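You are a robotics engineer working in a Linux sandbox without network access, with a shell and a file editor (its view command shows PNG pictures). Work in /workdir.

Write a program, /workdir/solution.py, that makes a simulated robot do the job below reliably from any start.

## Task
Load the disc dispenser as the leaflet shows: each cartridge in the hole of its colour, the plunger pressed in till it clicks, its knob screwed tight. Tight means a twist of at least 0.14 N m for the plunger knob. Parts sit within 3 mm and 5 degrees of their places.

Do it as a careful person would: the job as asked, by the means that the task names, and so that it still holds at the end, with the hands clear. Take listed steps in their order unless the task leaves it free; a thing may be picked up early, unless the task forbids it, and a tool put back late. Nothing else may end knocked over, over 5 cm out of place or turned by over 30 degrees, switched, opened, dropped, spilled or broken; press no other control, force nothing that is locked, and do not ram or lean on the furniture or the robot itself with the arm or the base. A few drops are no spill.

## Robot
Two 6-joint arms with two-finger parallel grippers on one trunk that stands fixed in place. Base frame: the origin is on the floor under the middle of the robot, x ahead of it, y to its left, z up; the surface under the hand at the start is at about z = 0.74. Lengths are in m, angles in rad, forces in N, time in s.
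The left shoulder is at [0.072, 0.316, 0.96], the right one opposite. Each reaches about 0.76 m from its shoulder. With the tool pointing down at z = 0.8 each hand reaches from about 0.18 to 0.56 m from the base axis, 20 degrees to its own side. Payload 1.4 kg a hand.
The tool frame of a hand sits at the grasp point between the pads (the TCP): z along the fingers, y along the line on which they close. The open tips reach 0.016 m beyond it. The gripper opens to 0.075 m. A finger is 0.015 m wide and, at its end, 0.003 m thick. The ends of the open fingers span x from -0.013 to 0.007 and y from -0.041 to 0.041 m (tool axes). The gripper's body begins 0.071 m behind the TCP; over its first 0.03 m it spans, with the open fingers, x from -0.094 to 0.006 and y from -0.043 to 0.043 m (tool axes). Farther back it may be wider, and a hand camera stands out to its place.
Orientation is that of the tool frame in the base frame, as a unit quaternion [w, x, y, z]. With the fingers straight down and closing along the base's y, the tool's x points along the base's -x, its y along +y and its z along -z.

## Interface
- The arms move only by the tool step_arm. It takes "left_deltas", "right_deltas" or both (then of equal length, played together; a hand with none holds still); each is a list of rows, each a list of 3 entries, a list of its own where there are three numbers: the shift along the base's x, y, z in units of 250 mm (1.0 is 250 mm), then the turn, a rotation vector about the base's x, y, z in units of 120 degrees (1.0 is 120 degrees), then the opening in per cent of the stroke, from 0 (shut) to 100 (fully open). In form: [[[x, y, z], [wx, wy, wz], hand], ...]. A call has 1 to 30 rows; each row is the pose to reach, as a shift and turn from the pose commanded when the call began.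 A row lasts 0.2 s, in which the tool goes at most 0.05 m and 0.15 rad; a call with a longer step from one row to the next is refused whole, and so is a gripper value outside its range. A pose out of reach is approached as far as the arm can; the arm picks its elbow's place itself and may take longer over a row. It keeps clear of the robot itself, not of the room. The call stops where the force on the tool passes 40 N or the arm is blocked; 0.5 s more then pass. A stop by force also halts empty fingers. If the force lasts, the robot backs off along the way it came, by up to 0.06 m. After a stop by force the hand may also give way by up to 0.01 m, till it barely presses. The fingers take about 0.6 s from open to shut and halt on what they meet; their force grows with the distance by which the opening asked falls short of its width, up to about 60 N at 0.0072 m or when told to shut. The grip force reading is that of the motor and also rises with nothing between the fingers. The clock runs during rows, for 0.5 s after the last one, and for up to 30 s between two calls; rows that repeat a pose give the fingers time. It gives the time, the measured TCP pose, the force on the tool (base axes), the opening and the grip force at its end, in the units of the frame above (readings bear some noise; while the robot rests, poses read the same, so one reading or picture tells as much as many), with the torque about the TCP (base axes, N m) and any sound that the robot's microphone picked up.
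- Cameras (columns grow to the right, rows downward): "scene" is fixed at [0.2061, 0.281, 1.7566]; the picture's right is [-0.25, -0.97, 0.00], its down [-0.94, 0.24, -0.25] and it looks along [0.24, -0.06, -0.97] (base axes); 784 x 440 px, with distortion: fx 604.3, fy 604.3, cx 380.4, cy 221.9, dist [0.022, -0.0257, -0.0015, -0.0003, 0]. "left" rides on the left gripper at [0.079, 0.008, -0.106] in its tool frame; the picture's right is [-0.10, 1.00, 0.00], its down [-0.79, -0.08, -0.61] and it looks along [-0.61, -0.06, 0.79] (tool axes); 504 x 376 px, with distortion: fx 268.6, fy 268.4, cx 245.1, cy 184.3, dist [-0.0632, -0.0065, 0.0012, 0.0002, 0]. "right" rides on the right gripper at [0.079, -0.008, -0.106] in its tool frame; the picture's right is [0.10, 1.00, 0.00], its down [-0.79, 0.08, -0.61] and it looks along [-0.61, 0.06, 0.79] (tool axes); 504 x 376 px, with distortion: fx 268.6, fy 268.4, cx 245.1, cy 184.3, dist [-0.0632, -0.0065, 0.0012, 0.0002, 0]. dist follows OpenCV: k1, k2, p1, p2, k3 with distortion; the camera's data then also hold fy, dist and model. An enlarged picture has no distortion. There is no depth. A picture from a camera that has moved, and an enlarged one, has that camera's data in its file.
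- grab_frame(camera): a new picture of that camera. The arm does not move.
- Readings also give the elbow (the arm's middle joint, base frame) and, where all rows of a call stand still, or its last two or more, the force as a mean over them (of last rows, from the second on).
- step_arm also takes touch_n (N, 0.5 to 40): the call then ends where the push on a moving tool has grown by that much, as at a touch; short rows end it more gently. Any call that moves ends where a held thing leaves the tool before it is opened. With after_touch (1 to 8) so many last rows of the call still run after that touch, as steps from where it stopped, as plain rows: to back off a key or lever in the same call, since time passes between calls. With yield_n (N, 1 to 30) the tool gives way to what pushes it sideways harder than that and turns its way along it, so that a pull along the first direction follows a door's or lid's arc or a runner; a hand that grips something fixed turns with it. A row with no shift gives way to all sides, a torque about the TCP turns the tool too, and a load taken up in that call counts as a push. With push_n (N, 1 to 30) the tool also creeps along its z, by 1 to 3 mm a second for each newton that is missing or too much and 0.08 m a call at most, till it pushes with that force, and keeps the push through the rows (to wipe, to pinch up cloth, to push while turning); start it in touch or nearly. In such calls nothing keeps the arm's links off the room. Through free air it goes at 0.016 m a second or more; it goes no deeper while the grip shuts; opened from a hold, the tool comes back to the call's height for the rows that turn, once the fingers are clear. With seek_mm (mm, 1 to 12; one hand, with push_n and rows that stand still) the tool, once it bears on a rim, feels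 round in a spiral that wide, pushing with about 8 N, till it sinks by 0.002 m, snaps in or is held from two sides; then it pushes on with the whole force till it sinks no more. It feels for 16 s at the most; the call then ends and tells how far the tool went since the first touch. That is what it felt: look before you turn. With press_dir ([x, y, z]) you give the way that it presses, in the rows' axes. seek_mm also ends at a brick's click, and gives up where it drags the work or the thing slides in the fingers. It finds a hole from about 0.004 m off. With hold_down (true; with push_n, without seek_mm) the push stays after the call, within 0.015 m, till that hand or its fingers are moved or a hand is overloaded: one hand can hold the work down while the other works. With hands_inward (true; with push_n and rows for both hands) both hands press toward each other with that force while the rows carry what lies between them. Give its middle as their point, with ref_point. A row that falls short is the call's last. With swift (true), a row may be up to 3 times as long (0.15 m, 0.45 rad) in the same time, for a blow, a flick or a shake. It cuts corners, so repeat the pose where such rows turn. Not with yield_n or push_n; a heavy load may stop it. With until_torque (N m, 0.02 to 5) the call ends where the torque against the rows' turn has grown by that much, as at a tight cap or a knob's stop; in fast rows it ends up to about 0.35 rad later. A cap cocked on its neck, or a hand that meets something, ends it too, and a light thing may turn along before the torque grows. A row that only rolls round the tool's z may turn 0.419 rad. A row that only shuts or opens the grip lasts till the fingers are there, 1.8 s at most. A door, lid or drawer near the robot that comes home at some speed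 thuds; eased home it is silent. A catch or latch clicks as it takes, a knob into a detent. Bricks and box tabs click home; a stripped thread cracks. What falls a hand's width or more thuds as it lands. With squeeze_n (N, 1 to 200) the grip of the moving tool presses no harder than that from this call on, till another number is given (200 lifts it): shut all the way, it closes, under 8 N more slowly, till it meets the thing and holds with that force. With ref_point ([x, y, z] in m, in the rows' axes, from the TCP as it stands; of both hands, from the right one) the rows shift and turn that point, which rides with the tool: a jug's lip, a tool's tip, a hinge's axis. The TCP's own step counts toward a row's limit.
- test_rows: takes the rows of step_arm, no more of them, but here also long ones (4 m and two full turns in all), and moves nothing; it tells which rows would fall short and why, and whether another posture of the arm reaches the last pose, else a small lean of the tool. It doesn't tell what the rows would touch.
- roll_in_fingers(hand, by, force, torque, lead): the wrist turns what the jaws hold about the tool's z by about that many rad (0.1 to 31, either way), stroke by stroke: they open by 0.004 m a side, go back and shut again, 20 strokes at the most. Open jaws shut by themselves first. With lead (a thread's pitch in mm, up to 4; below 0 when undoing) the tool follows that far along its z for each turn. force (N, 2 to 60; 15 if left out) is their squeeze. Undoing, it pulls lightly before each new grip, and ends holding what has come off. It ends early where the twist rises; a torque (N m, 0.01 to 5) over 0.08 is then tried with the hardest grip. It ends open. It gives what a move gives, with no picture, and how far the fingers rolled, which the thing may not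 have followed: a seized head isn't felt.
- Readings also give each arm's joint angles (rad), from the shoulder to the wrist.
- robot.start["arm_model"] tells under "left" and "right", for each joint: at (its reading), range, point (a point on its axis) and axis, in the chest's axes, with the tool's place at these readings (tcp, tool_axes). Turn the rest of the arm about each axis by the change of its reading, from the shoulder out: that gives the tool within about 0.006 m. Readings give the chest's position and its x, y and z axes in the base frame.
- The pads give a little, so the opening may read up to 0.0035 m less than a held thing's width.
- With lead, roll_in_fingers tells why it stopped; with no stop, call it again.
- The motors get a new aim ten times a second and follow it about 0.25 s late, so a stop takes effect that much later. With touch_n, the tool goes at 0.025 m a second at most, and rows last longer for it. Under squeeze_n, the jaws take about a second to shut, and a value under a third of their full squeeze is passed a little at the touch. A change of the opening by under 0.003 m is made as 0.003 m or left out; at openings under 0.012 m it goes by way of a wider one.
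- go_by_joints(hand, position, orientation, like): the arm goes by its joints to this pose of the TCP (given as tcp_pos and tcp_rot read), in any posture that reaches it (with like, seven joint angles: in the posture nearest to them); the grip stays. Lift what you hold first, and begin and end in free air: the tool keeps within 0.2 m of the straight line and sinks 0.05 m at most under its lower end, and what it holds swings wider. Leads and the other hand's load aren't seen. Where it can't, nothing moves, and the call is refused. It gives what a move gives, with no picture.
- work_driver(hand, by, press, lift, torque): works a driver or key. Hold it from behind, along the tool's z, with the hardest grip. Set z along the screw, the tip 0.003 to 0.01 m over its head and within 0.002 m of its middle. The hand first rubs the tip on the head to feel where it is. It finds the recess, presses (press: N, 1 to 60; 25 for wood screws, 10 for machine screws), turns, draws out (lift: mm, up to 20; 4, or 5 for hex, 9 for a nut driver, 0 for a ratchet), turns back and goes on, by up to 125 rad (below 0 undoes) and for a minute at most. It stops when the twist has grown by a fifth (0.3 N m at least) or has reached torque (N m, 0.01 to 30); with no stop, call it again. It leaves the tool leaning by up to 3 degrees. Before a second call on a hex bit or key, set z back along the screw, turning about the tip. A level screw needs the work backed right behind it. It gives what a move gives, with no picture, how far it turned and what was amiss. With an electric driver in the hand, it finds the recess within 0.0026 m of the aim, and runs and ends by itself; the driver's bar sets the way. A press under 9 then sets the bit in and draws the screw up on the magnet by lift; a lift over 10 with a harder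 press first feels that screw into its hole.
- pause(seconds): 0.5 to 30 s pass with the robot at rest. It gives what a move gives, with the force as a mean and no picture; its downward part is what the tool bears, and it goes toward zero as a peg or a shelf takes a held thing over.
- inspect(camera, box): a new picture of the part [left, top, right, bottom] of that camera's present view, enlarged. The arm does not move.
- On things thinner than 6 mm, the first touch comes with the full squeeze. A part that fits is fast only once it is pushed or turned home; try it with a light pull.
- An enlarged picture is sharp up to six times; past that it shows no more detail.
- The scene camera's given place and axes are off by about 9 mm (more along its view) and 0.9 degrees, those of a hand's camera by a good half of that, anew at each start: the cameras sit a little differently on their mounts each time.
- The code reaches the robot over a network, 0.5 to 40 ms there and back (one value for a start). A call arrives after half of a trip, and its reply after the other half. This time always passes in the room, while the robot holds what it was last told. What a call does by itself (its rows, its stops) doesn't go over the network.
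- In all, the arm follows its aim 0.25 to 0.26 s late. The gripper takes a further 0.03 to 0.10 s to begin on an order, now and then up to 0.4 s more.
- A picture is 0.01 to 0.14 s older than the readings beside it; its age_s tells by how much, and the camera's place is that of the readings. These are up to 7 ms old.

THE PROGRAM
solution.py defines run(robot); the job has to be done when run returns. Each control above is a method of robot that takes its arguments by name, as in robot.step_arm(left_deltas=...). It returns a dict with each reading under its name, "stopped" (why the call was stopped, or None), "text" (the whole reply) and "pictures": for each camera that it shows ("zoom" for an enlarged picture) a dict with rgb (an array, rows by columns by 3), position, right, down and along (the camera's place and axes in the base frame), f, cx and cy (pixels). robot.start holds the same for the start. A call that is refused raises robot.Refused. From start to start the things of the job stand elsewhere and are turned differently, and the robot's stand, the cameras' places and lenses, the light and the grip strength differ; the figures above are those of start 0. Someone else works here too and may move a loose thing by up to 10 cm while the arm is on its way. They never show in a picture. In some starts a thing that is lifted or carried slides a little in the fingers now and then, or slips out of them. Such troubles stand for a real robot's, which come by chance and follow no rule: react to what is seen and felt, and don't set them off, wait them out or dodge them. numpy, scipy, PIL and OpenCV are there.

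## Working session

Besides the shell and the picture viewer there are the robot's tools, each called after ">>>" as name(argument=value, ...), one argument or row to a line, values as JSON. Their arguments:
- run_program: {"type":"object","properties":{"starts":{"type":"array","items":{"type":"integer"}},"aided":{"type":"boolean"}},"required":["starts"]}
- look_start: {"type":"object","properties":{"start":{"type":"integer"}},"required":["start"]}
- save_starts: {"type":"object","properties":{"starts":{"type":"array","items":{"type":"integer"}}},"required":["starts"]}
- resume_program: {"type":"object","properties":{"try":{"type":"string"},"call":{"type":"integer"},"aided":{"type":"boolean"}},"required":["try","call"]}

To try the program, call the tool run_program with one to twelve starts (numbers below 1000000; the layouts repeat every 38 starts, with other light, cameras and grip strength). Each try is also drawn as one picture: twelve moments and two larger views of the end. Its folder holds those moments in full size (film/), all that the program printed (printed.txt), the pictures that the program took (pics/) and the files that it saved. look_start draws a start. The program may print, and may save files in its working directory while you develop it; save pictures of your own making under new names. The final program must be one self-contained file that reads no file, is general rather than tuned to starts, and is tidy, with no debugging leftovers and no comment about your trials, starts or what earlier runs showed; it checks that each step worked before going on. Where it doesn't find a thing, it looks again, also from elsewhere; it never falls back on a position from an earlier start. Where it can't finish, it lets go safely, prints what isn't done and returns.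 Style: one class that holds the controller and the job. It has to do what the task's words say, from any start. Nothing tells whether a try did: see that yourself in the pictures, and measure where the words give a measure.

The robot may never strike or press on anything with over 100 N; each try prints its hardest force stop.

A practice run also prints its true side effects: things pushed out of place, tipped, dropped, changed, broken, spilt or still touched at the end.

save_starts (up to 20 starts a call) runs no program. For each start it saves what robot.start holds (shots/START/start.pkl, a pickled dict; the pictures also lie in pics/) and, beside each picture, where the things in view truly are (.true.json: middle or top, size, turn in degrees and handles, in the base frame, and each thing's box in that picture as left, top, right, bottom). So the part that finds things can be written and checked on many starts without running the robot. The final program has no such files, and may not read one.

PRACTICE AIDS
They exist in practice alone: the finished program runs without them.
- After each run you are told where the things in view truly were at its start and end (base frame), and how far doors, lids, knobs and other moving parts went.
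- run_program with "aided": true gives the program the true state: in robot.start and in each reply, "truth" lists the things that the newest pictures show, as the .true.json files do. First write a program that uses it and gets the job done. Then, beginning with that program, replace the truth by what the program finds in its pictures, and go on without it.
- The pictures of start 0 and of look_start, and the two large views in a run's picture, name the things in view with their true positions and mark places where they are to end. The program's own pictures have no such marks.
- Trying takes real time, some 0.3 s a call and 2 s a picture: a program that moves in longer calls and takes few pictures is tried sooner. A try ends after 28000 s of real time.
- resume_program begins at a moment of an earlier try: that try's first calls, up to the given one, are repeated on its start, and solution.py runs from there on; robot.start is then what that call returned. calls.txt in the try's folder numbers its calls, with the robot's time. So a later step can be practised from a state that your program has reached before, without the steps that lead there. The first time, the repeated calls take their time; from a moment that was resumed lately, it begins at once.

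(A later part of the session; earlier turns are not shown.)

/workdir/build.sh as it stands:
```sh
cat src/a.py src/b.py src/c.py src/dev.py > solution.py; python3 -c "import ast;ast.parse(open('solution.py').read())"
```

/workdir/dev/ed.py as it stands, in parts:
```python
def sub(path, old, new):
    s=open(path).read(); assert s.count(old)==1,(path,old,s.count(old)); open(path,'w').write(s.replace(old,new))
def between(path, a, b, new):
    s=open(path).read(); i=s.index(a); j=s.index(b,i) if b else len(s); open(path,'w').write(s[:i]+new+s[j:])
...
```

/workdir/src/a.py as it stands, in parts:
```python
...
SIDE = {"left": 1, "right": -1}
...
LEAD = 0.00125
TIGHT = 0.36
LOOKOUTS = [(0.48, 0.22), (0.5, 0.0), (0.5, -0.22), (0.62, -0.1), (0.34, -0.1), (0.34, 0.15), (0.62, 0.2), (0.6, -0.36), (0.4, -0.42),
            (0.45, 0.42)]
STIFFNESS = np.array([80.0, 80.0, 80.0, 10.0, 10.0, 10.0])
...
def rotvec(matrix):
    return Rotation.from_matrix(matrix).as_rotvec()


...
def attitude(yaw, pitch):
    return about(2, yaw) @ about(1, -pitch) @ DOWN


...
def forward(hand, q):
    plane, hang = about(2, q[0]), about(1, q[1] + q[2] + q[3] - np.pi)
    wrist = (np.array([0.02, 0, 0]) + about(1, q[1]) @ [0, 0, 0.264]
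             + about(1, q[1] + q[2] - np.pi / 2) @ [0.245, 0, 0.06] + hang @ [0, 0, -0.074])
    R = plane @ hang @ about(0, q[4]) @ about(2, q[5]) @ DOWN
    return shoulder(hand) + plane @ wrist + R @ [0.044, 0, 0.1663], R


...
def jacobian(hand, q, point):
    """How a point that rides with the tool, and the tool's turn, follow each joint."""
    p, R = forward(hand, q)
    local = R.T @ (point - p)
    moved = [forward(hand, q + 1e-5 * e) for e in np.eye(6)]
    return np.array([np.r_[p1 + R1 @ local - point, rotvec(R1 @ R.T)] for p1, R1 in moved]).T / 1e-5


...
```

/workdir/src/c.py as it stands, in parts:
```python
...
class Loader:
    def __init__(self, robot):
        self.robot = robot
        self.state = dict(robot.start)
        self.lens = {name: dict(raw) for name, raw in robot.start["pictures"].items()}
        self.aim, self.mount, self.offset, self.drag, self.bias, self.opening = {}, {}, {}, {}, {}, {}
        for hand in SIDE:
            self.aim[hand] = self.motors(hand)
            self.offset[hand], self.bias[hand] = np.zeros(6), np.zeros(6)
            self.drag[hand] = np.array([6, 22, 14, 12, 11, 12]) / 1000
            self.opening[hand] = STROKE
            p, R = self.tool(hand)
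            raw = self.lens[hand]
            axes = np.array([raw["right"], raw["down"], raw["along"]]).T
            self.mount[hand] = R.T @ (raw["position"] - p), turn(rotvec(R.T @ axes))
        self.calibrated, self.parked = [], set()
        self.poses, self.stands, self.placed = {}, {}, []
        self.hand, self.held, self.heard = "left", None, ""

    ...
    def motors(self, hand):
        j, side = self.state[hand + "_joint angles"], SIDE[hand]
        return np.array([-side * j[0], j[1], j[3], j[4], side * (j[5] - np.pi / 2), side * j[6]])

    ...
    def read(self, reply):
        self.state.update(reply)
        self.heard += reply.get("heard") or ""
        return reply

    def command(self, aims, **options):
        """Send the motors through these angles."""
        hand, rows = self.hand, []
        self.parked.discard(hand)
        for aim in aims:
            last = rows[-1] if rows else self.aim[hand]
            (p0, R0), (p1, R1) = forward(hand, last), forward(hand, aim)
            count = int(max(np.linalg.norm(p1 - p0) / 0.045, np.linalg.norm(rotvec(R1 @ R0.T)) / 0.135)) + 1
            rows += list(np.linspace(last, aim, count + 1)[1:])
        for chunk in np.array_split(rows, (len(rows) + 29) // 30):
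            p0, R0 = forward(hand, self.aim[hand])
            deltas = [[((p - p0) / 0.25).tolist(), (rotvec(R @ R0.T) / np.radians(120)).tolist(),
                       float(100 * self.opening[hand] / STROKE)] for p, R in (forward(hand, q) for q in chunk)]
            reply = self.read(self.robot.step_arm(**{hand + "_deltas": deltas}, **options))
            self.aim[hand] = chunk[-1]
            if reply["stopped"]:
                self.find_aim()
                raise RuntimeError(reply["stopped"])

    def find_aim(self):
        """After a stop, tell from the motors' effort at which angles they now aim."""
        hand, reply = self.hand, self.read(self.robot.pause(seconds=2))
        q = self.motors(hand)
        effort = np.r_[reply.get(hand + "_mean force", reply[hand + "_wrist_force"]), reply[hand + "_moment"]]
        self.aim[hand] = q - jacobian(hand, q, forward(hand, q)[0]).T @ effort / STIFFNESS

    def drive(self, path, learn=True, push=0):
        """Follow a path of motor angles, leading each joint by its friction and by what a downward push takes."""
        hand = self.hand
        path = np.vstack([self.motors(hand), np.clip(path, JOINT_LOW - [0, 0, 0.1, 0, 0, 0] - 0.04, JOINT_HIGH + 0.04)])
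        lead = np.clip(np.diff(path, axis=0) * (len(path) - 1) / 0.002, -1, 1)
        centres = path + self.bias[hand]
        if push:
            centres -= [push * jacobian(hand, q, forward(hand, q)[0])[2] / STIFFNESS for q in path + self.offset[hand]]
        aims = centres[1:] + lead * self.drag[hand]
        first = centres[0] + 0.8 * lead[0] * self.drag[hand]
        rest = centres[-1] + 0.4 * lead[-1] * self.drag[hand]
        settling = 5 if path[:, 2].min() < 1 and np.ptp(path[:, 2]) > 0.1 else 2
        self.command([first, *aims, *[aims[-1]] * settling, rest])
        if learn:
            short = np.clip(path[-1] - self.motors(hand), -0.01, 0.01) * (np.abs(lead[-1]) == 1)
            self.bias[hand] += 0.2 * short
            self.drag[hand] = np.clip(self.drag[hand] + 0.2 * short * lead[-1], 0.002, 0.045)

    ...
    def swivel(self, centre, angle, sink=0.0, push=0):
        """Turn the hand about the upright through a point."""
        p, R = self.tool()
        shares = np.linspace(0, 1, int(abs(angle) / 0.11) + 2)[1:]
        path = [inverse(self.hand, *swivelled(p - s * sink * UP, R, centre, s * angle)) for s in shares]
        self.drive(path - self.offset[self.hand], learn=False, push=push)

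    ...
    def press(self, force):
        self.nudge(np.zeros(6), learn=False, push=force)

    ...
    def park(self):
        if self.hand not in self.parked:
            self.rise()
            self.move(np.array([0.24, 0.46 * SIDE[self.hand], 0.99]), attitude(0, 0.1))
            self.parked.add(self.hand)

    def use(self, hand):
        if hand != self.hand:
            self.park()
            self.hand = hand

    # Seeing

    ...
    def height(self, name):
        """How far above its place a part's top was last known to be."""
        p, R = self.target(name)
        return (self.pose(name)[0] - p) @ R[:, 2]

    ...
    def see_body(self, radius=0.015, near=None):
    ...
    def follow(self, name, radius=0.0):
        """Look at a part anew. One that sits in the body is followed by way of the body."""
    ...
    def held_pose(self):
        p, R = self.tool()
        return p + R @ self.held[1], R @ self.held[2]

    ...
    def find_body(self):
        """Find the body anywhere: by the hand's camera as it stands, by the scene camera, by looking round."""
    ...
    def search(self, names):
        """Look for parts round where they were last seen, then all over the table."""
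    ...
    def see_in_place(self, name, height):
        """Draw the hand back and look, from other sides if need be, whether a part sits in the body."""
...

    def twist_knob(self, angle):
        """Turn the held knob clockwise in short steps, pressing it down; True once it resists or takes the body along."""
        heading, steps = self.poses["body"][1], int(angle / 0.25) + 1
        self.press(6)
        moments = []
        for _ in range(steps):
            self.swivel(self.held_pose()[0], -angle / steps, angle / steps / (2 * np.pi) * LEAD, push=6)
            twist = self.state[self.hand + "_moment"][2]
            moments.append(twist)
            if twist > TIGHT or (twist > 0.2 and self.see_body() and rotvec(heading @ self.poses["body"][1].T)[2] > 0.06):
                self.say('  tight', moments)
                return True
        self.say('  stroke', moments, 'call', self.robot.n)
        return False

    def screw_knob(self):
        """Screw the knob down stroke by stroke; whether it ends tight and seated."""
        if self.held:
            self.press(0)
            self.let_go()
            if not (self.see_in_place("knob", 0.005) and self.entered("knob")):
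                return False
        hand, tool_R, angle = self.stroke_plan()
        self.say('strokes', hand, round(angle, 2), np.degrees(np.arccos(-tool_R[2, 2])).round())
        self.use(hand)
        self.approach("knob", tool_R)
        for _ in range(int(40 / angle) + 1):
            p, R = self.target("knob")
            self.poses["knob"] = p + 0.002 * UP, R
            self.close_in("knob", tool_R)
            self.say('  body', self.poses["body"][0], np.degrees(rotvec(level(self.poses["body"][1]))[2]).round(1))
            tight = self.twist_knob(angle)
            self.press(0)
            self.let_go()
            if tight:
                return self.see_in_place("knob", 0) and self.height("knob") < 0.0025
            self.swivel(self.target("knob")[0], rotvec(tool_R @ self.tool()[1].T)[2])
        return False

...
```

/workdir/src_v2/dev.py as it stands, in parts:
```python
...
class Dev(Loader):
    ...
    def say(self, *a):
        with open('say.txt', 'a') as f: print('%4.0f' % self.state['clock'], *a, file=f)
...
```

```bash
cd /workdir && python3 - <<'E'
import re
for s,lo,hi in [(0,455,500),(0,625,655),(5,440,470)]:
  t=open(f'runs/021_start{s}/texts.txt').read().split('## ')
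  print('start',s)
  for b in t:
    if not b: continue
    n=int(b.split()[0])
    if lo<=n<=hi:
        g=lambda k:(re.search(k+r': (.*)',b) or [0,''])[1]
        print(n,b.split('\n')[0][4:50],g('left_tcp_pos'),g('left_wrist_force'),g('left_moment'),g('left_width'))
E
```

```text
start 0
456 step_arm {'left_deltas': 7} [0.4258, 0.1155, 0.9119] [0.6, -1.8, 0.8] [0.09, 0.01, 0.05] 0.0605
458 step_arm {'left_deltas': 6} [0.4247, 0.1155, 0.9107] [0.4, -0.2, 0.2] [0.0, -0.01, 0.01] 0.0605
460 step_arm {'left_deltas': 6} [0.4173, 0.1153, 0.9047] [2.1, -1.2, -0.8] [-0.04, -0.01, -0.01] 0.0605
462 step_arm {'left_deltas': 3, 'squeeze_n': 35} [0.417, 0.1153, 0.9048] [3.3, -1.8, 0.5] [0.02, -0.05, -0.01] 0.0389
463 step_arm {'left_deltas': 5} [0.4163, 0.1153, 0.903] [-4.8, 3.4, -0.2] [-0.15, -0.06, -0.07] 0.0389
464 step_arm {'left_deltas': 7} [0.4169, 0.1163, 0.9039] [3.2, -2.7, 3.6] [0.19, 0.22, 0.07] 0.0389
465 step_arm {'left_deltas': 7} [0.4177, 0.1176, 0.9038] [2.7, -1.4, 5.2] [0.16, 0.08, 0.03] 0.0389
466 step_arm {'left_deltas': 7} [0.4177, 0.1182, 0.9041] [4.3, -3.4, 5.5] [0.4, 0.07, 0.07] 0.039
467 step_arm {'left_deltas': 7} [0.4177, 0.1186, 0.9042] [0.2, -1.6, 4.5] [0.42, 0.05, 0.05] 0.039
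468 step_arm {'left_deltas': 7} [0.4183, 0.1196, 0.9044] [-0.1, -2.7, 4.0] [0.41, -0.01, 0.1] 0.039
469 step_arm {'left_deltas': 7} [0.419, 0.121, 0.9044] [-2.2, -1.1, 4.5] [0.4, -0.09, 0.07] 0.039
470 step_arm {'left_deltas': 7} [0.4205, 0.1224, 0.9048] [-3.0, 0.2, 3.3] [0.27, -0.29, 0.07] 0.039
471 step_arm {'left_deltas': 7} [0.4218, 0.125, 0.9049] [-2.5, 0.2, 3.2] [0.23, -0.42, 0.09] 0.039
472 step_arm {'left_deltas': 7} [0.4247, 0.128, 0.9051] [-5.2, 1.3, 2.3] [0.21, -0.38, 0.04] 0.039
473 step_arm {'left_deltas': 7} [0.4277, 0.1305, 0.9053] [-4.2, 0.0, 2.4] [0.2, -0.39, 0.02] 0.039
474 step_arm {'left_deltas': 7} [0.4309, 0.1276, 0.9052] [-2.7, -1.1, 3.0] [0.12, -0.36, 0.04] 0.039
475 step_arm {'left_deltas': 5} [0.4321, 0.1289, 0.9065] [-4.7, 1.3, -2.8] [0.1, -0.29, 0.07] 0.039
476 step_arm {'left_deltas': 3} [0.43, 0.1276, 0.9088] [-4.9, 1.3, -1.5] [0.09, -0.08, 0.02] 0.0601
477 step_arm {'left_deltas': 28} [0.4095, 0.1123, 0.9148] [-0.9, 2.1, -0.6] [0.0, 0.05, -0.03] 0.0601
478 step_arm {'left_deltas': 8} [0.4212, 0.1147, 0.9131] [-3.4, 2.0, -0.4] [-0.02, 0.0, 0.04] 0.0601
480 step_arm {'left_deltas': 6} [0.4193, 0.1189, 0.9067] [4.0, -3.7, 0.3] [0.02, 0.01, 0.06] 0.0601
482 step_arm {'left_deltas': 3, 'squeeze_n': 35} [0.4169, 0.1204, 0.9067] [1.9, -1.7, -0.1] [-0.09, -0.04, 0.0] 0.0386
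483 step_arm {'left_deltas': 5} [0.4157, 0.1195, 0.9053] [-6.0, 3.4, 0.2] [-0.17, -0.08, -0.03] 0.0386
484 step_arm {'left_deltas': 7} [0.4159, 0.1198, 0.906] [2.5, -1.3, 4.5] [0.07, 0.13, 0.04] 0.0386
485 step_arm {'left_deltas': 7} [0.4158, 0.1204, 0.9062] [1.6, -1.3, 3.4] [0.35, 0.29, 0.05] 0.0386
486 step_arm {'left_deltas': 7} [0.416, 0.1222, 0.9064] [0.6, -2.3, 4.3] [0.4, 0.22, 0.05] 0.0386
487 step_arm {'left_deltas': 7} [0.4155, 0.1233, 0.9068] [0.4, -1.7, 4.0] [0.38, 0.1, 0.11] 0.0386
488 step_arm {'left_deltas': 7} [0.4171, 0.1233, 0.9071] [0.1, -2.1, 4.0] [0.46, 0.05, 0.06] 0.0386
489 step_arm {'left_deltas': 7} [0.4182, 0.125, 0.9072] [-0.8, -1.2, 4.5] [0.38, -0.08, 0.15] 0.0386
490 step_arm {'left_deltas': 7} [0.4202, 0.127, 0.9076] [-0.5, -0.7, 5.4] [0.28, -0.23, 0.07] 0.0386
491 step_arm {'left_deltas': 7} [0.4221, 0.13, 0.9079] [-5.7, 1.1, 2.1] [0.16, -0.39, 0.09] 0.0386
492 step_arm {'left_deltas': 7} [0.425, 0.1328, 0.9082] [-2.9, -0.1, 4.1] [0.15, -0.4, 0.08] 0.0386
493 step_arm {'left_deltas': 7} [0.4279, 0.1347, 0.9083] [-6.0, 1.1, 3.1] [0.14, -0.39, 0.08] 0.0386
494 step_arm {'left_deltas': 7} [0.4318, 0.1341, 0.9084] [-1.9, -0.1, 3.2] [0.07, -0.36, 0.03] 0.0386
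495 step_arm {'left_deltas': 5} [0.4326, 0.1361, 0.9096] [-8.9, 1.9, -4.9] [0.11, -0.33, 0.07] 0.0386
496 step_arm {'left_deltas': 3} [0.4297, 0.1348, 0.9115] [-7.2, 0.7, -2.1] [0.1, -0.09, 0.01] 0.0597
497 step_arm {'left_deltas': 29} [0.4075, 0.1164, 0.9163] [-4.0, 3.5, -1.8] [-0.02, -0.03, -0.04] 0.0595
498 step_arm {'left_deltas': 8} [0.4196, 0.1201, 0.9124] [-3.7, 1.8, -1.2] [-0.02, -0.03, 0.05] 0.0595
500 step_arm {'left_deltas': 6} [0.4171, 0.1225, 0.9066] [3.0, -0.9, -1.3] [-0.02, 0.0, -0.02] 0.0595
start 0
625 step_arm {'left_deltas': 7} [0.4067, 0.145, 0.9087] [2.0, -3.5, 7.1] [0.66, -0.03, 0.07] 0.0387
626 step_arm {'left_deltas': 7} [0.4108, 0.1439, 0.9082] [-2.3, -2.0, 5.4] [0.45, -0.19, 0.04] 0.0387
627 step_arm {'left_deltas': 7} [0.413, 0.1456, 0.908] [-1.2, -0.3, 7.0] [0.26, -0.3, 0.08] 0.0387
628 step_arm {'left_deltas': 7} [0.4157, 0.1471, 0.908] [-0.3, -0.5, 5.5] [0.26, -0.25, 0.03] 0.0387
629 step_arm {'left_deltas': 7} [0.4192, 0.1486, 0.9075] [-1.4, 0.3, 5.1] [0.27, -0.27, 0.11] 0.0387
630 step_arm {'left_deltas': 7} [0.4215, 0.1486, 0.9067] [-1.0, 0.2, 5.5] [-0.07, -0.38, 0.05] 0.0387
631 step_arm {'left_deltas': 5} [0.4213, 0.1506, 0.9078] [-6.1, -0.5, -1.1] [0.24, -0.19, 0.05] 0.0387
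632 step_arm {'left_deltas': 3} [0.42, 0.1487, 0.91] [-6.9, -0.7, -1.7] [0.07, -0.02, 0.06] 0.0598
633 step_arm {'left_deltas': 29} [0.3988, 0.1347, 0.9078] [-1.8, 1.8, 0.2] [-0.01, 0.02, -0.01] 0.0598
634 step_arm {'left_deltas': 10} [0.4089, 0.1363, 0.9065] [0.0, -0.8, 0.0] [-0.01, 0.0, 0.03] 0.0598
636 step_arm {'left_deltas': 3, 'squeeze_n': 35} [0.4075, 0.1367, 0.9064] [0.1, 0.0, 0.7] [-0.16, -0.15, 0.01] 0.0386
637 step_arm {'left_deltas': 5} [0.4071, 0.1363, 0.9056] [1.1, -0.6, 5.4] [-0.29, -0.21, -0.05] 0.0386
638 step_arm {'left_deltas': 7} [0.4061, 0.1369, 0.9059] [3.2, -2.1, 6.9] [0.31, 0.35, 0.08] 0.0386
639 step_arm {'left_deltas': 7} [0.4063, 0.1391, 0.9063] [2.5, -2.1, 5.9] [0.42, 0.32, 0.09] 0.0385
640 step_arm {'left_deltas': 7} [0.4058, 0.1407, 0.9069] [3.6, -3.0, 6.4] [0.44, 0.16, 0.15] 0.0385
641 step_arm {'left_deltas': 7} [0.4034, 0.1428, 0.9072] [0.8, -1.9, 6.2] [0.52, -0.06, 0.13] 0.0385
642 step_arm {'left_deltas': 7} [0.3965, 0.1461, 0.9065] [-5.4, -1.6, 6.5] [0.57, -0.22, 0.14] 0.0386
643 step_arm {'left_deltas': 7} [0.3932, 0.1495, 0.9067] [2.5, -3.2, 8.2] [0.53, -0.2, 0.19] 0.0386
644 step_arm {'left_deltas': 7} [0.3896, 0.1561, 0.9064] [-1.7, -1.4, 7.4] [0.44, -0.32, 0.25] 0.0386
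646 step_arm {'left_deltas': 5} [0.3889, 0.1569, 0.9075] [3.3, -2.4, 2.1] [0.38, -0.2, 0.11] 0.0386
647 step_arm {'left_deltas': 3} [0.3901, 0.1554, 0.9076] [3.1, -2.0, 1.1] [0.08, 0.05, -0.01] 0.0595
648 step_arm {'left_deltas': 8} [0.3906, 0.155, 0.9436] [0.1, -0.8, -1.8] [0.02, -0.04, 0.06] 0.0595
651 step_arm {'left_deltas': 17} [0.2508, 0.46, 0.9919] [0.5, 0.9, 0.1] [-0.01, 0.02, 0.02] 0.0595
start 5
440 step_arm {'left_deltas': 7} [0.4216, 0.0446, 0.9046] [-5.0, 2.3, 3.5] [0.04, -0.12, 0.06] 0.0387
441 step_arm {'left_deltas': 7} [0.4223, 0.0445, 0.9045] [-0.2, -1.4, 6.7] [0.08, -0.37, 0.09] 0.0387
442 step_arm {'left_deltas': 7} [0.4227, 0.0442, 0.9044] [-5.5, 1.9, 3.8] [0.04, -0.36, 0.07] 0.0387
443 step_arm {'left_deltas': 7} [0.4231, 0.0436, 0.9046] [-5.4, 1.8, 4.3] [-0.09, -0.4, 0.06] 0.0387
444 step_arm {'left_deltas': 7} [0.424, 0.0428, 0.9047] [-3.8, 0.3, 4.1] [-0.23, -0.5, 0.06] 0.0387
445 step_arm {'left_deltas': 7} [0.4248, 0.0419, 0.9049] [-4.7, 2.1, 3.5] [-0.2, -0.44, 0.09] 0.0387
446 step_arm {'left_deltas': 5} [0.4247, 0.0414, 0.9059] [-2.9, 0.9, -0.4] [-0.19, -0.28, 0.01] 0.0387
447 step_arm {'left_deltas': 3} [0.4245, 0.0414, 0.906] [-2.1, 0.8, -1.1] [-0.03, 0.03, -0.02] 0.0597
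448 step_arm {'left_deltas': 28} [0.4227, 0.0449, 0.907] [-4.0, 3.5, -1.4] [-0.06, 0.04, -0.05] 0.0597
449 step_arm {'left_deltas': 6} [0.4198, 0.0434, 0.9068] [-5.7, 5.1, -2.1] [-0.07, 0.02, -0.03] 0.0597
451 step_arm {'left_deltas': 6} [0.4203, 0.0412, 0.905] [-1.7, 1.7, -0.2] [0.02, 0.01, -0.03] 0.0597
453 step_arm {'left_deltas': 3, 'squeeze_n': 35} [0.4194, 0.042, 0.9048] [-0.4, 0.6, 1.6] [-0.3, -0.13, -0.03] 0.0388
454 step_arm {'left_deltas': 5} [0.4192, 0.0424, 0.9041] [-2.1, 2.1, 4.3] [-0.29, -0.26, -0.03] 0.0388
455 step_arm {'left_deltas': 7} [0.42, 0.0432, 0.9045] [5.1, -3.0, 7.0] [-0.25, -0.1, 0.03] 0.0388
456 step_arm {'left_deltas': 7} [0.421, 0.0447, 0.9041] [2.1, -1.5, 5.0] [0.01, -0.04, 0.07] 0.0388
457 step_arm {'left_deltas': 7} [0.4214, 0.045, 0.904] [2.9, -3.4, 5.7] [0.06, 0.09, 0.08] 0.0388
458 step_arm {'left_deltas': 7} [0.4219, 0.0451, 0.9041] [3.9, -3.5, 5.9] [0.11, 0.08, 0.1] 0.0388
459 step_arm {'left_deltas': 7} [0.4222, 0.0449, 0.9039] [-0.9, -0.5, 4.8] [0.07, 0.04, 0.09] 0.0388
460 step_arm {'left_deltas': 7} [0.4227, 0.0446, 0.9035] [-2.9, 0.3, 5.2] [-0.01, -0.13, 0.06] 0.0388
461 step_arm {'left_deltas': 7} [0.423, 0.0442, 0.9035] [-4.6, 2.1, 5.3] [0.04, -0.04, 0.09] 0.0388
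462 step_arm {'left_deltas': 7} [0.4234, 0.0437, 0.9035] [-4.4, 2.0, 4.4] [0.07, -0.21, 0.1] 0.0388
463 step_arm {'left_deltas': 7} [0.4231, 0.0428, 0.9035] [-6.2, 3.1, 3.5] [0.03, -0.23, 0.06] 0.0388
464 step_arm {'left_deltas': 7} [0.4233, 0.0422, 0.9036] [-6.3, 3.9, 2.8] [-0.11, -0.43, 0.1] 0.0388
465 step_arm {'left_deltas': 7} [0.4234, 0.0417, 0.9037] [-2.3, 1.3, 6.2] [-0.16, -0.49, 0.04] 0.0388
466 step_arm {'left_deltas': 5} [0.4235, 0.0416, 0.9046] [-3.6, 2.2, -1.9] [-0.16, -0.29, 0.04] 0.0388
467 step_arm {'left_deltas': 3} [0.4236, 0.0416, 0.9047] [-1.1, 1.7, -0.8] [-0.02, 0.01, 0.0] 0.0598
468 step_arm {'left_deltas': 28} [0.4199, 0.0451, 0.9053] [-4.3, 3.8, -1.2] [-0.05, 0.02, -0.04] 0.0598
469 step_arm {'left_deltas': 6} [0.4183, 0.0418, 0.9043] [-3.3, 3.3, -0.6] [0.0, 0.0, 0.02] 0.0598
```

```bash
cd /workdir && sed -n 390,398p runs/021_start0/calls.txt | cut -c1-400; cat dev/ed.py; ls dev; cat > dev/t13.py <<'E'
import re,sys
exec(open('src/a.py').read())
np.set_printoptions(precision=1,suppress=True,linewidth=170)
def blocks(run):
    for b in open(f'runs/{run}/texts.txt').read().split('## '):
        if b:
            d={k:v for k,v in re.findall(r'^([a-z_ ]+): (.*)$',b,re.M)}
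            yield int(b.split()[0]),b.split('\n')[0],d
if __name__=='__main__':
  hand=sys.argv[2]
  for n,head,d in blocks(sys.argv[1]):
    if int(sys.argv[3])<=n<=int(sys.argv[4]):
        j=eval(d[hand+'_joint angles']); s=SIDE[hand]
        q=np.array([-s*j[0],j[1],j[3],j[4],s*(j[5]-np.pi/2),s*j[6]])
        w=np.r_[eval(d.get(hand+'_mean force',d[hand+'_wrist_force'])),eval(d[hand+'_moment'])]
        e=-jacobian(hand,q,forward(hand,q)[0]).T@w/STIFFNESS
        print(head[:45].ljust(45),'q',(q*1000).round(),'aim-q',(e*1000).round(), 'fk-tcp',(forward(hand,q)[0]-eval(d[hand+'_tcp_pos']))*1000)
E
python3 dev/t13.py 021_start0 left 384 400
```

```text
390 372.3 s step_arm
391 373.9 s step_arm
392 375.9 s step_arm
393 378.4 s pause
394 379.9 s step_arm
395 381.3 s step_arm
396 383.4 s step_arm
397 383.4 s inspect
398 383.5 s inspect
def sub(path, old, new):
    s=open(path).read(); assert s.count(old)==1,(path,old,s.count(old)); open(path,'w').write(s.replace(old,new))
def between(path, a, b, new):
    s=open(path).read(); i=s.index(a); j=s.index(b,i) if b else len(s); open(path,'w').write(s[:i]+new+s[j:])
A,B,C='src/a.py','src/b.py','src/c.py'
a3.pkl
a3.py
a3b.py
base.py
core.py
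core2.py
devtools.py
e1.py
e10.py
e11.py
e12.py
e2.py
e3.py
e4.py
e5.py
e6.py
e7.py
e8.py
e9.py
ed.py
fit.py
hues.py
kin0.py
rect.py
sheet.py
show.py
t1.py
t10.py
t11.py
t12.py
t2.py
t3.py
t4.py
t5.py
t6.py
t7.py
t8.py
t9.py
tips.py
vis0.py
384 step_arm {'left_deltas': 8}               q [-461.   77. 2327.  -93.  -26.  -10.] aim-q [  2.  -2.  -6. -26.  10.  -3.] fk-tcp [0.2 0.2 0. ]
387 step_arm {'left_deltas': 5}               q [-461.   79. 2328.  -91.  -28.   -9.] aim-q [ 1. 16. 21. 83.  5. -3.] fk-tcp [ 0.1  0.2 -0.1]
388 step_arm {'left_deltas': 5}               q [-461.   89. 2330.  -96.  -30.   -9.] aim-q [  2.  22.  33. 143.  10.  -6.] fk-tcp [0.  0.  0.3]
389 step_arm {'left_deltas': 5}               q [-461.  101. 2332.  -99.  -32.   -9.] aim-q [  0.  38.  42. 159.  -2.  -0.] fk-tcp [-0.5  0.1  0.3]
390 step_arm {'left_deltas': 5}               q [-463.  105. 2334.  -98.  -32.   -7.] aim-q [  1.  55.  54. 189.   4.  -2.] fk-tcp [-0.6  0.2 -0.7]
391 step_arm {'left_deltas': 5}               q [-461.  106. 2334.  -98.  -33.   -7.] aim-q [  3.  70.  63. 211.   9.  -2.] fk-tcp [-0.1  0.4  0. ]
392 step_arm {'left_deltas': 5}               q [-463.  105. 2328. -110.  -30.  -10.] aim-q [  3.  78.  74. 240.   1.   6.] fk-tcp [-0.3 -0.5 -0. ]
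393 pause {'seconds': 2}                      q [-463.  105. 2328. -110.  -30.  -10.] aim-q [ 1. 11. 11. 35. -1.  7.] fk-tcp [-0.4 -0.4 -0.3]
394 step_arm {'left_deltas': 5}               q [-463.  105. 2328. -112.  -30.  -12.] aim-q [  3.   0.  -2. -16.   1.  -0.] fk-tcp [-0.4 -0.1 -0.4]
395 step_arm {'left_deltas': 3}               q [-463.  103. 2328. -131.  -30.  -12.] aim-q [  2.  -4.  -4. -22.   6.  -2.] fk-tcp [-0.2 -0.3  0.3]
396 step_arm {'left_deltas': 8}               q [-461.   21. 2243.   -9.  -32.  -12.] aim-q [  0.  -7.  -6. -15.   1.  -8.] fk-tcp [ 0.1 -0.1  0. ]
399 step_arm {'left_deltas': 6}               q [-461.  -21. 2180.   54.  -32.  -14.] aim-q [ -3.  -2.   1.   8. -11.   1.] fk-tcp [-0.2  0.6 -0.4]
400 step_arm {'left_deltas': 19}              q [ 646.  -73. 1812. 1255. -110. -658.] aim-q [-2. -3. -2.  7. -4.  1.] fk-tcp [ 0.2 -0.2  0.1]
```

```bash
cd /workdir && cat > dev/e13.py <<'E'

np.set_printoptions(precision=1, suppress=True, linewidth=170)
def run(robot):
    class R0:
        start = dict(robot.start)
    x = Loader.__new__(Loader)
    x.robot = robot; x.state = dict(robot.start); x.heard = ''; x.hand = 'left'
    def est(tag, n=3):
        out = []
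        for _ in range(n):
            r = x.read(robot.pause(seconds=2))
            q = x.motors('left')
            w = np.r_[r['left_mean force'], r['left_moment']]
            out.append(q - jacobian('left', q, forward('left', q)[0]).T @ w / STIFFNESS)
        print(tag, 'q', q * 1000, 'aim', np.mean(out, 0) * 1000, 'sd', np.std(out, 0) * 1000)
        return np.mean(out, 0)
    est('start')
    for k in range(3):
        q = x.motors('left') + np.array([[0.1, -0.05, -0.1, 0.1, 0.05, 0.1], [0.0, 0.01, -0.01, 0.02, 0.0, 0.0], [0.3, -0.1, -0.2, 0.5, -0.1, -0.4]][k])
        p, R = forward('left', q)
        quat = Rotation.from_matrix(R).as_quat()[[3, 0, 1, 2]]
        print('target', q * 1000)
        r = x.read(robot.go_by_joints(hand='left', position=p.tolist(), orientation=quat.tolist()))
        print(r['text'])
        est('after go')
        x.read(robot.step_arm(left_deltas=[[[0, 0, 0], [0, 0, 0], 48]] * 2))
        est('after zero step')
E
cp solution.py dev/last_solution.py; cat src/a.py src/b.py src/c.py dev/e13.py > solution.py
```

```text
(no output)
```

>>> resume_program(
  try="021_start0",
  call=399,
)

```text
start 0: the program ran to its end; ended at 444 s after 27 calls; force stops 0; side effects: none; picture: runs/022_start0/film.png
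truly, at the start (base frame, m): dispenser body middle [0.419, 0.122, 0.782], turned 61.0 degrees; disc cartridge middle [0.522, 0.318, 0.787], turned -100.0 degrees; disc cartridge middle [0.486, 0.371, 0.787], turned -100.0 degrees; disc cartridge middle [0.514, 0.274, 0.787], turned -100.0 degrees; disc cartridge middle [0.47, 0.282, 0.787], turned -100.0 degrees; disc cartridge middle [0.53, 0.363, 0.787], turned -100.0 degrees; disc cartridge middle [0.478, 0.327, 0.787], turned -100.0 degrees; dispenser plunger middle [0.506, -0.041, 0.803], turned -74.0 degrees; plunger knob middle [0.602, -0.109, 0.755], turned -24.0 degrees; plunger block middle [0.506, -0.041, 0.76], turned -74.0 degrees; cartridge block middle [0.5, 0.322, 0.757], turned -100.0 degrees
truly, at the end (base frame, m): dispenser body middle [0.419, 0.122, 0.782], turned 61.0 degrees; disc cartridge middle [0.418, 0.156, 0.812], turned -115.0 degrees; disc cartridge middle [0.389, 0.139, 0.812], turned -126.0 degrees; disc cartridge middle [0.39, 0.106, 0.812], turned -130.0 degrees; disc cartridge middle [0.419, 0.09, 0.812], turned -149.0 degrees; disc cartridge middle [0.448, 0.107, 0.812], turned -155.0 degrees; disc cartridge middle [0.447, 0.139, 0.812], turned -108.0 degrees; dispenser plunger middle [0.419, 0.122, 0.833], turned -62.0 degrees; plunger knob middle [0.602, -0.109, 0.755], turned -24.0 degrees; cartridge block middle [0.5, 0.322, 0.757], turned -100.0 degrees; leaflet middle [0.758, 0.209, 0.873], turned -109.0 degrees; rotor bucket middle [0.315, -0.79, 0.773], turned -90.0 degrees; plunger block middle [0.506, -0.04, 0.76], turned -74.0 degrees; rotor bucket middle [0.395, -0.79, 0.773], turned -90.0 degrees
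0.0002, 0.9599]
chest axes: [[1.0, 0.0, 0.0], [0.0, 1.0, 0.0], [0.0, 0.0, 1.0]]
stops so far: 1
after go q [-361.   -59.  2091.   141.     9.2   77. ] aim [-360.3  -72.3 2076.2   91.    13.7   82.1] sd [0.4 0.3 0.5 0.8 1.6 1. ]
after zero step q [-361.   -59.  2087.   143.     9.2   77. ] aim [-360.2  -70.9 2074.7  100.9   13.1   82.5] sd [0.3 1.  0.1 3.9 2.6 0.5]
target [-361.   -49.  2077.   163.     9.2   77. ]
clock: 410.6
left_tcp_pos: [0.4558, 0.148, 0.9964]
left_tcp_rot: [0.455, 0.124, 0.876, -0.098]
left_wrist_force: [-1.7, 0.8, -1.3]
left_moment: [-0.03, -0.09, 0.0]
left_width: 0.0364
left_finger_force: 0.0
left_joint angles: [0.361, -0.059, 0.0, 2.089, 0.143, 1.578, 0.077]
left_elbow: [0.0641, 0.2981, 1.2238]
right_tcp_pos: [0.2372, -0.4405, 0.9909]
right_tcp_rot: [0.059, -0.013, 0.997, 0.049]
right_wrist_force: [0.9, -0.2, 0.3]
right_moment: [-0.02, 0.05, 0.02]
right_width: 0.075
right_finger_force: 0.1
right_joint angles: [-0.658, -0.073, 0.0, 1.841, 1.342, 1.421, -0.684]
right_elbow: [0.0609, -0.3001, 1.2231]
chest position: [-0.0001, -0.0002, 0.9599]
chest axes: [[1.0, 0.0, 0.0], [0.0, 1.0, 0.0], [0.0, 0.0, 1.0]]
stops so far: 1
after go q [-361.   -59.  2087.   143.     7.2   77. ] aim [-360.3  -62.6 2075.6   89.8    8.6   79.5] sd [0.6 0.  0.6 1.9 1.3 2.4]
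after zero step q [-360.   -58.  2086.   145.     7.2   77. ] aim [-359.   -61.4 2076.9  101.3   11.3   78.9] sd [0.4 0.8 0.8 0.8 0.8 1. ]
target [ -60.  -158.  1886.   645.   -92.8 -323. ]
clock: 427.6
left_tcp_pos: [0.4376, 0.2784, 1.0445]
left_tcp_rot: [0.402, 0.166, 0.9, 0.012]
left_wrist_force: [-0.8, 0.0, -2.1]
left_moment: [0.04, -0.08, 0.06]
left_width: 0.0364
left_finger_force: 0.1
left_joint angles: [0.058, -0.159, 0.0, 1.899, 0.576, 1.501, -0.276]
left_elbow: [0.0379, 0.301, 1.2208]
right_tcp_pos: [0.2372, -0.4405, 0.9909]
right_tcp_rot: [0.059, -0.014, 0.997, 0.048]
right_wrist_force: [0.3, 0.6, -0.8]
right_moment: [0.0, -0.02, 0.0]
right_width: 0.075
right_finger_force: 0.0
right_joint angles: [-0.658, -0.073, 0.0, 1.841, 1.342, 1.421, -0.684]
right_elbow: [0.0609, -0.3001, 1.2231]
chest position: [-0.0002, -0.0002, 0.9599]
chest axes: [[1.0, 0.0, 0.0001], [0.0, 1.0, 0.0], [-0.0001, 0.0, 1.0]]
stops so far: 1
after go q [ -58.  -159.  1895.   632.   -81.8 -314. ] aim [ -59.  -168.3 1877.9  551.5  -86.2 -323.5] sd [0.4 0.7 0.6 0.9 2.5 0.6]
after zero step q [ -59.  -157.  1894.   634.   -81.8 -314. ] aim [ -59.7 -165.1 1878.3  563.4  -87.2 -321.2] sd [0.7 0.2 0.3 5.1 1.9 0.7]
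```

```bash
cd /workdir && grep -E "^(start|target|after|left_tcp|left_joint|clock)" runs/022_start0/printed.txt
```

```text
start q [-461.   -21.  2180.    54.   -31.8  -14. ] aim [-461.2  -22.7 2183.2   73.5  -31.7  -18.5] sd [0.8 0.5 0.3 1.3 4.4 0.8]
target [-361.   -71.  2080.   154.    18.2   86. ]
clock: 393.9
left_tcp_pos: [0.4588, 0.1466, 0.998]
left_tcp_rot: [0.464, 0.132, 0.871, -0.097]
left_joint angles: [0.363, -0.058, 0.0, 2.094, 0.119, 1.576, 0.061]
after go q [-361.   -59.  2091.   141.     9.2   77. ] aim [-360.3  -72.3 2076.2   91.    13.7   82.1] sd [0.4 0.3 0.5 0.8 1.6 1. ]
after zero step q [-361.   -59.  2087.   143.     9.2   77. ] aim [-360.2  -70.9 2074.7  100.9   13.1   82.5] sd [0.3 1.  0.1 3.9 2.6 0.5]
target [-361.   -49.  2077.   163.     9.2   77. ]
clock: 410.6
left_tcp_pos: [0.4558, 0.148, 0.9964]
left_tcp_rot: [0.455, 0.124, 0.876, -0.098]
left_joint angles: [0.361, -0.059, 0.0, 2.089, 0.143, 1.578, 0.077]
after go q [-361.   -59.  2087.   143.     7.2   77. ] aim [-360.3  -62.6 2075.6   89.8    8.6   79.5] sd [0.6 0.  0.6 1.9 1.3 2.4]
after zero step q [-360.   -58.  2086.   145.     7.2   77. ] aim [-359.   -61.4 2076.9  101.3   11.3   78.9] sd [0.4 0.8 0.8 0.8 0.8 1. ]
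target [ -60.  -158.  1886.   645.   -92.8 -323. ]
clock: 427.6
left_tcp_pos: [0.4376, 0.2784, 1.0445]
left_tcp_rot: [0.402, 0.166, 0.9, 0.012]
left_joint angles: [0.058, -0.159, 0.0, 1.899, 0.576, 1.501, -0.276]
after go q [ -58.  -159.  1895.   632.   -81.8 -314. ] aim [ -59.  -168.3 1877.9  551.5  -86.2 -323.5] sd [0.4 0.7 0.6 0.9 2.5 0.6]
after zero step q [ -59.  -157.  1894.   634.   -81.8 -314. ] aim [ -59.7 -165.1 1878.3  563.4  -87.2 -321.2] sd [0.7 0.2 0.3 5.1 1.9 0.7]
```

```bash
cd /workdir && cp -r src src_v3 && python3 - <<'E'
exec(open('dev/ed.py').read())
sub(A,'TIGHT = 0.36\n','FRICTION, TIGHT = 0.14, 0.33\n')
sub(C,'self.calibrated, self.parked = [], set()','self.calibrated, self.parked, self.astray = [], set(), set(SIDE)')
between(C,'    def find_aim(self):','    def drive(','''    def guess_aim(self):
        """After a stop, tell roughly from the motors' effort at which angles they now aim."""
        hand, reply = self.hand, self.read(self.robot.pause(seconds=2))
        q, force = self.motors(hand), reply.get(hand + "_mean force", reply[hand + "_wrist_force"])
        self.aim[hand] = q - np.r_[force @ jacobian(hand, q, forward(hand, q)[0])[:3, :3], 0, 0, 0] / STIFFNESS
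        self.astray.add(hand)

    def find_aim(self):
        """Rock the free arm either way: what the motors aim at lies midway between the places where it rests."""
        hand, centre, ends = self.hand, self.aim[self.hand], []
        for way in (-1, 1, -1):
            self.command([centre + way * np.array([0.03, 0.06, -0.06, 0.05, 0.05, 0.05])] * 5)
            ends.append(self.motors(hand))
        self.say('  aim off by', hand, ((np.mean(ends[1:], 0) + self.bias[hand] - centre) * 1000).round(), (np.diff(ends[1:], axis=0) * 500).round())
        self.aim[hand] = self.aim[hand] + np.mean(ends[1:], 0) + self.bias[hand] - centre
        self.astray.discard(hand)

''')
sub(C,'''                self.find_aim()
                raise''','''                self.guess_aim()
                raise''')
sub(C,'''        if learn:
''','''        if learn and hand not in self.astray:
''')
sub(C,'''attitude(0, 0.1))
            self.parked.add(self.hand)

    def use(self, hand):
        if hand != self.hand:
''','''attitude(0, 0.1))
            if self.hand in self.astray:
                self.find_aim()
            self.parked.add(self.hand)

    def use(self, hand):
        """Go on with this hand, which has to be empty; the other one is parked."""
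        if hand != self.hand or hand in self.astray:
''')
sub(C,'''        for hand in SIDE:
            self.use(hand)
        self.park()
        self.find_body()''','''        for self.hand in SIDE:
            self.park()
        self.find_body()''')
between(C,'    def twist_knob(self, angle):','    def screw_knob(','''    def twist_knob(self, angle, push):
        """Turn the held knob clockwise in short steps, pressing it down, till it is tight or takes the body along.

        Gives the twist at the end, and the angle by which the body was seen to follow.
        """
        heading, twist, dragged = self.poses["body"][1], 0, 0
        self.press(push)
        moments = []
        while angle > 0.03 and twist < TIGHT and dragged < 0.05:
            step = min(0.24 if twist < FRICTION else 0.1, angle)
            self.swivel(self.held_pose()[0], -step, step / (2 * np.pi) * LEAD, push)
            angle -= step
            twist = self.state[self.hand + "_moment"][2]
            moments.append(twist)
            if twist > FRICTION:
                twist = np.mean([twist] + [self.read(self.robot.pause(seconds=0.5))[self.hand + "_moment"][2] for _ in range(3)])
                if self.see_body():
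                    dragged = rotvec(heading @ self.poses["body"][1].T)[2]
                moments.append((float(twist.round(2)), float(np.degrees(dragged).round(1))))
        self.say('  stroke', push, moments, 'call', self.robot.n)
        return twist, dragged

''')
sub(C,'''        for _ in range(int(40 / angle) + 1):
''','''        push = 9
        for _ in range(int(40 / angle) + 1):
''')
sub(C,'''            tight = self.twist_knob(angle)
''','''            twist, dragged = self.twist_knob(angle, push)
''')
sub(C,'''            if tight:
                return self.see_in_place("knob", 0) and self.height("knob") < 0.0025
''','''            if twist > TIGHT - 0.05 * (dragged > 0.05):
                return self.see_in_place("knob", 0) and self.height("knob") < 0.0025
            push = min(push + 3 * (dragged > 0.05), 15)
''')
E
sh build.sh
```

```text
(no output)
```

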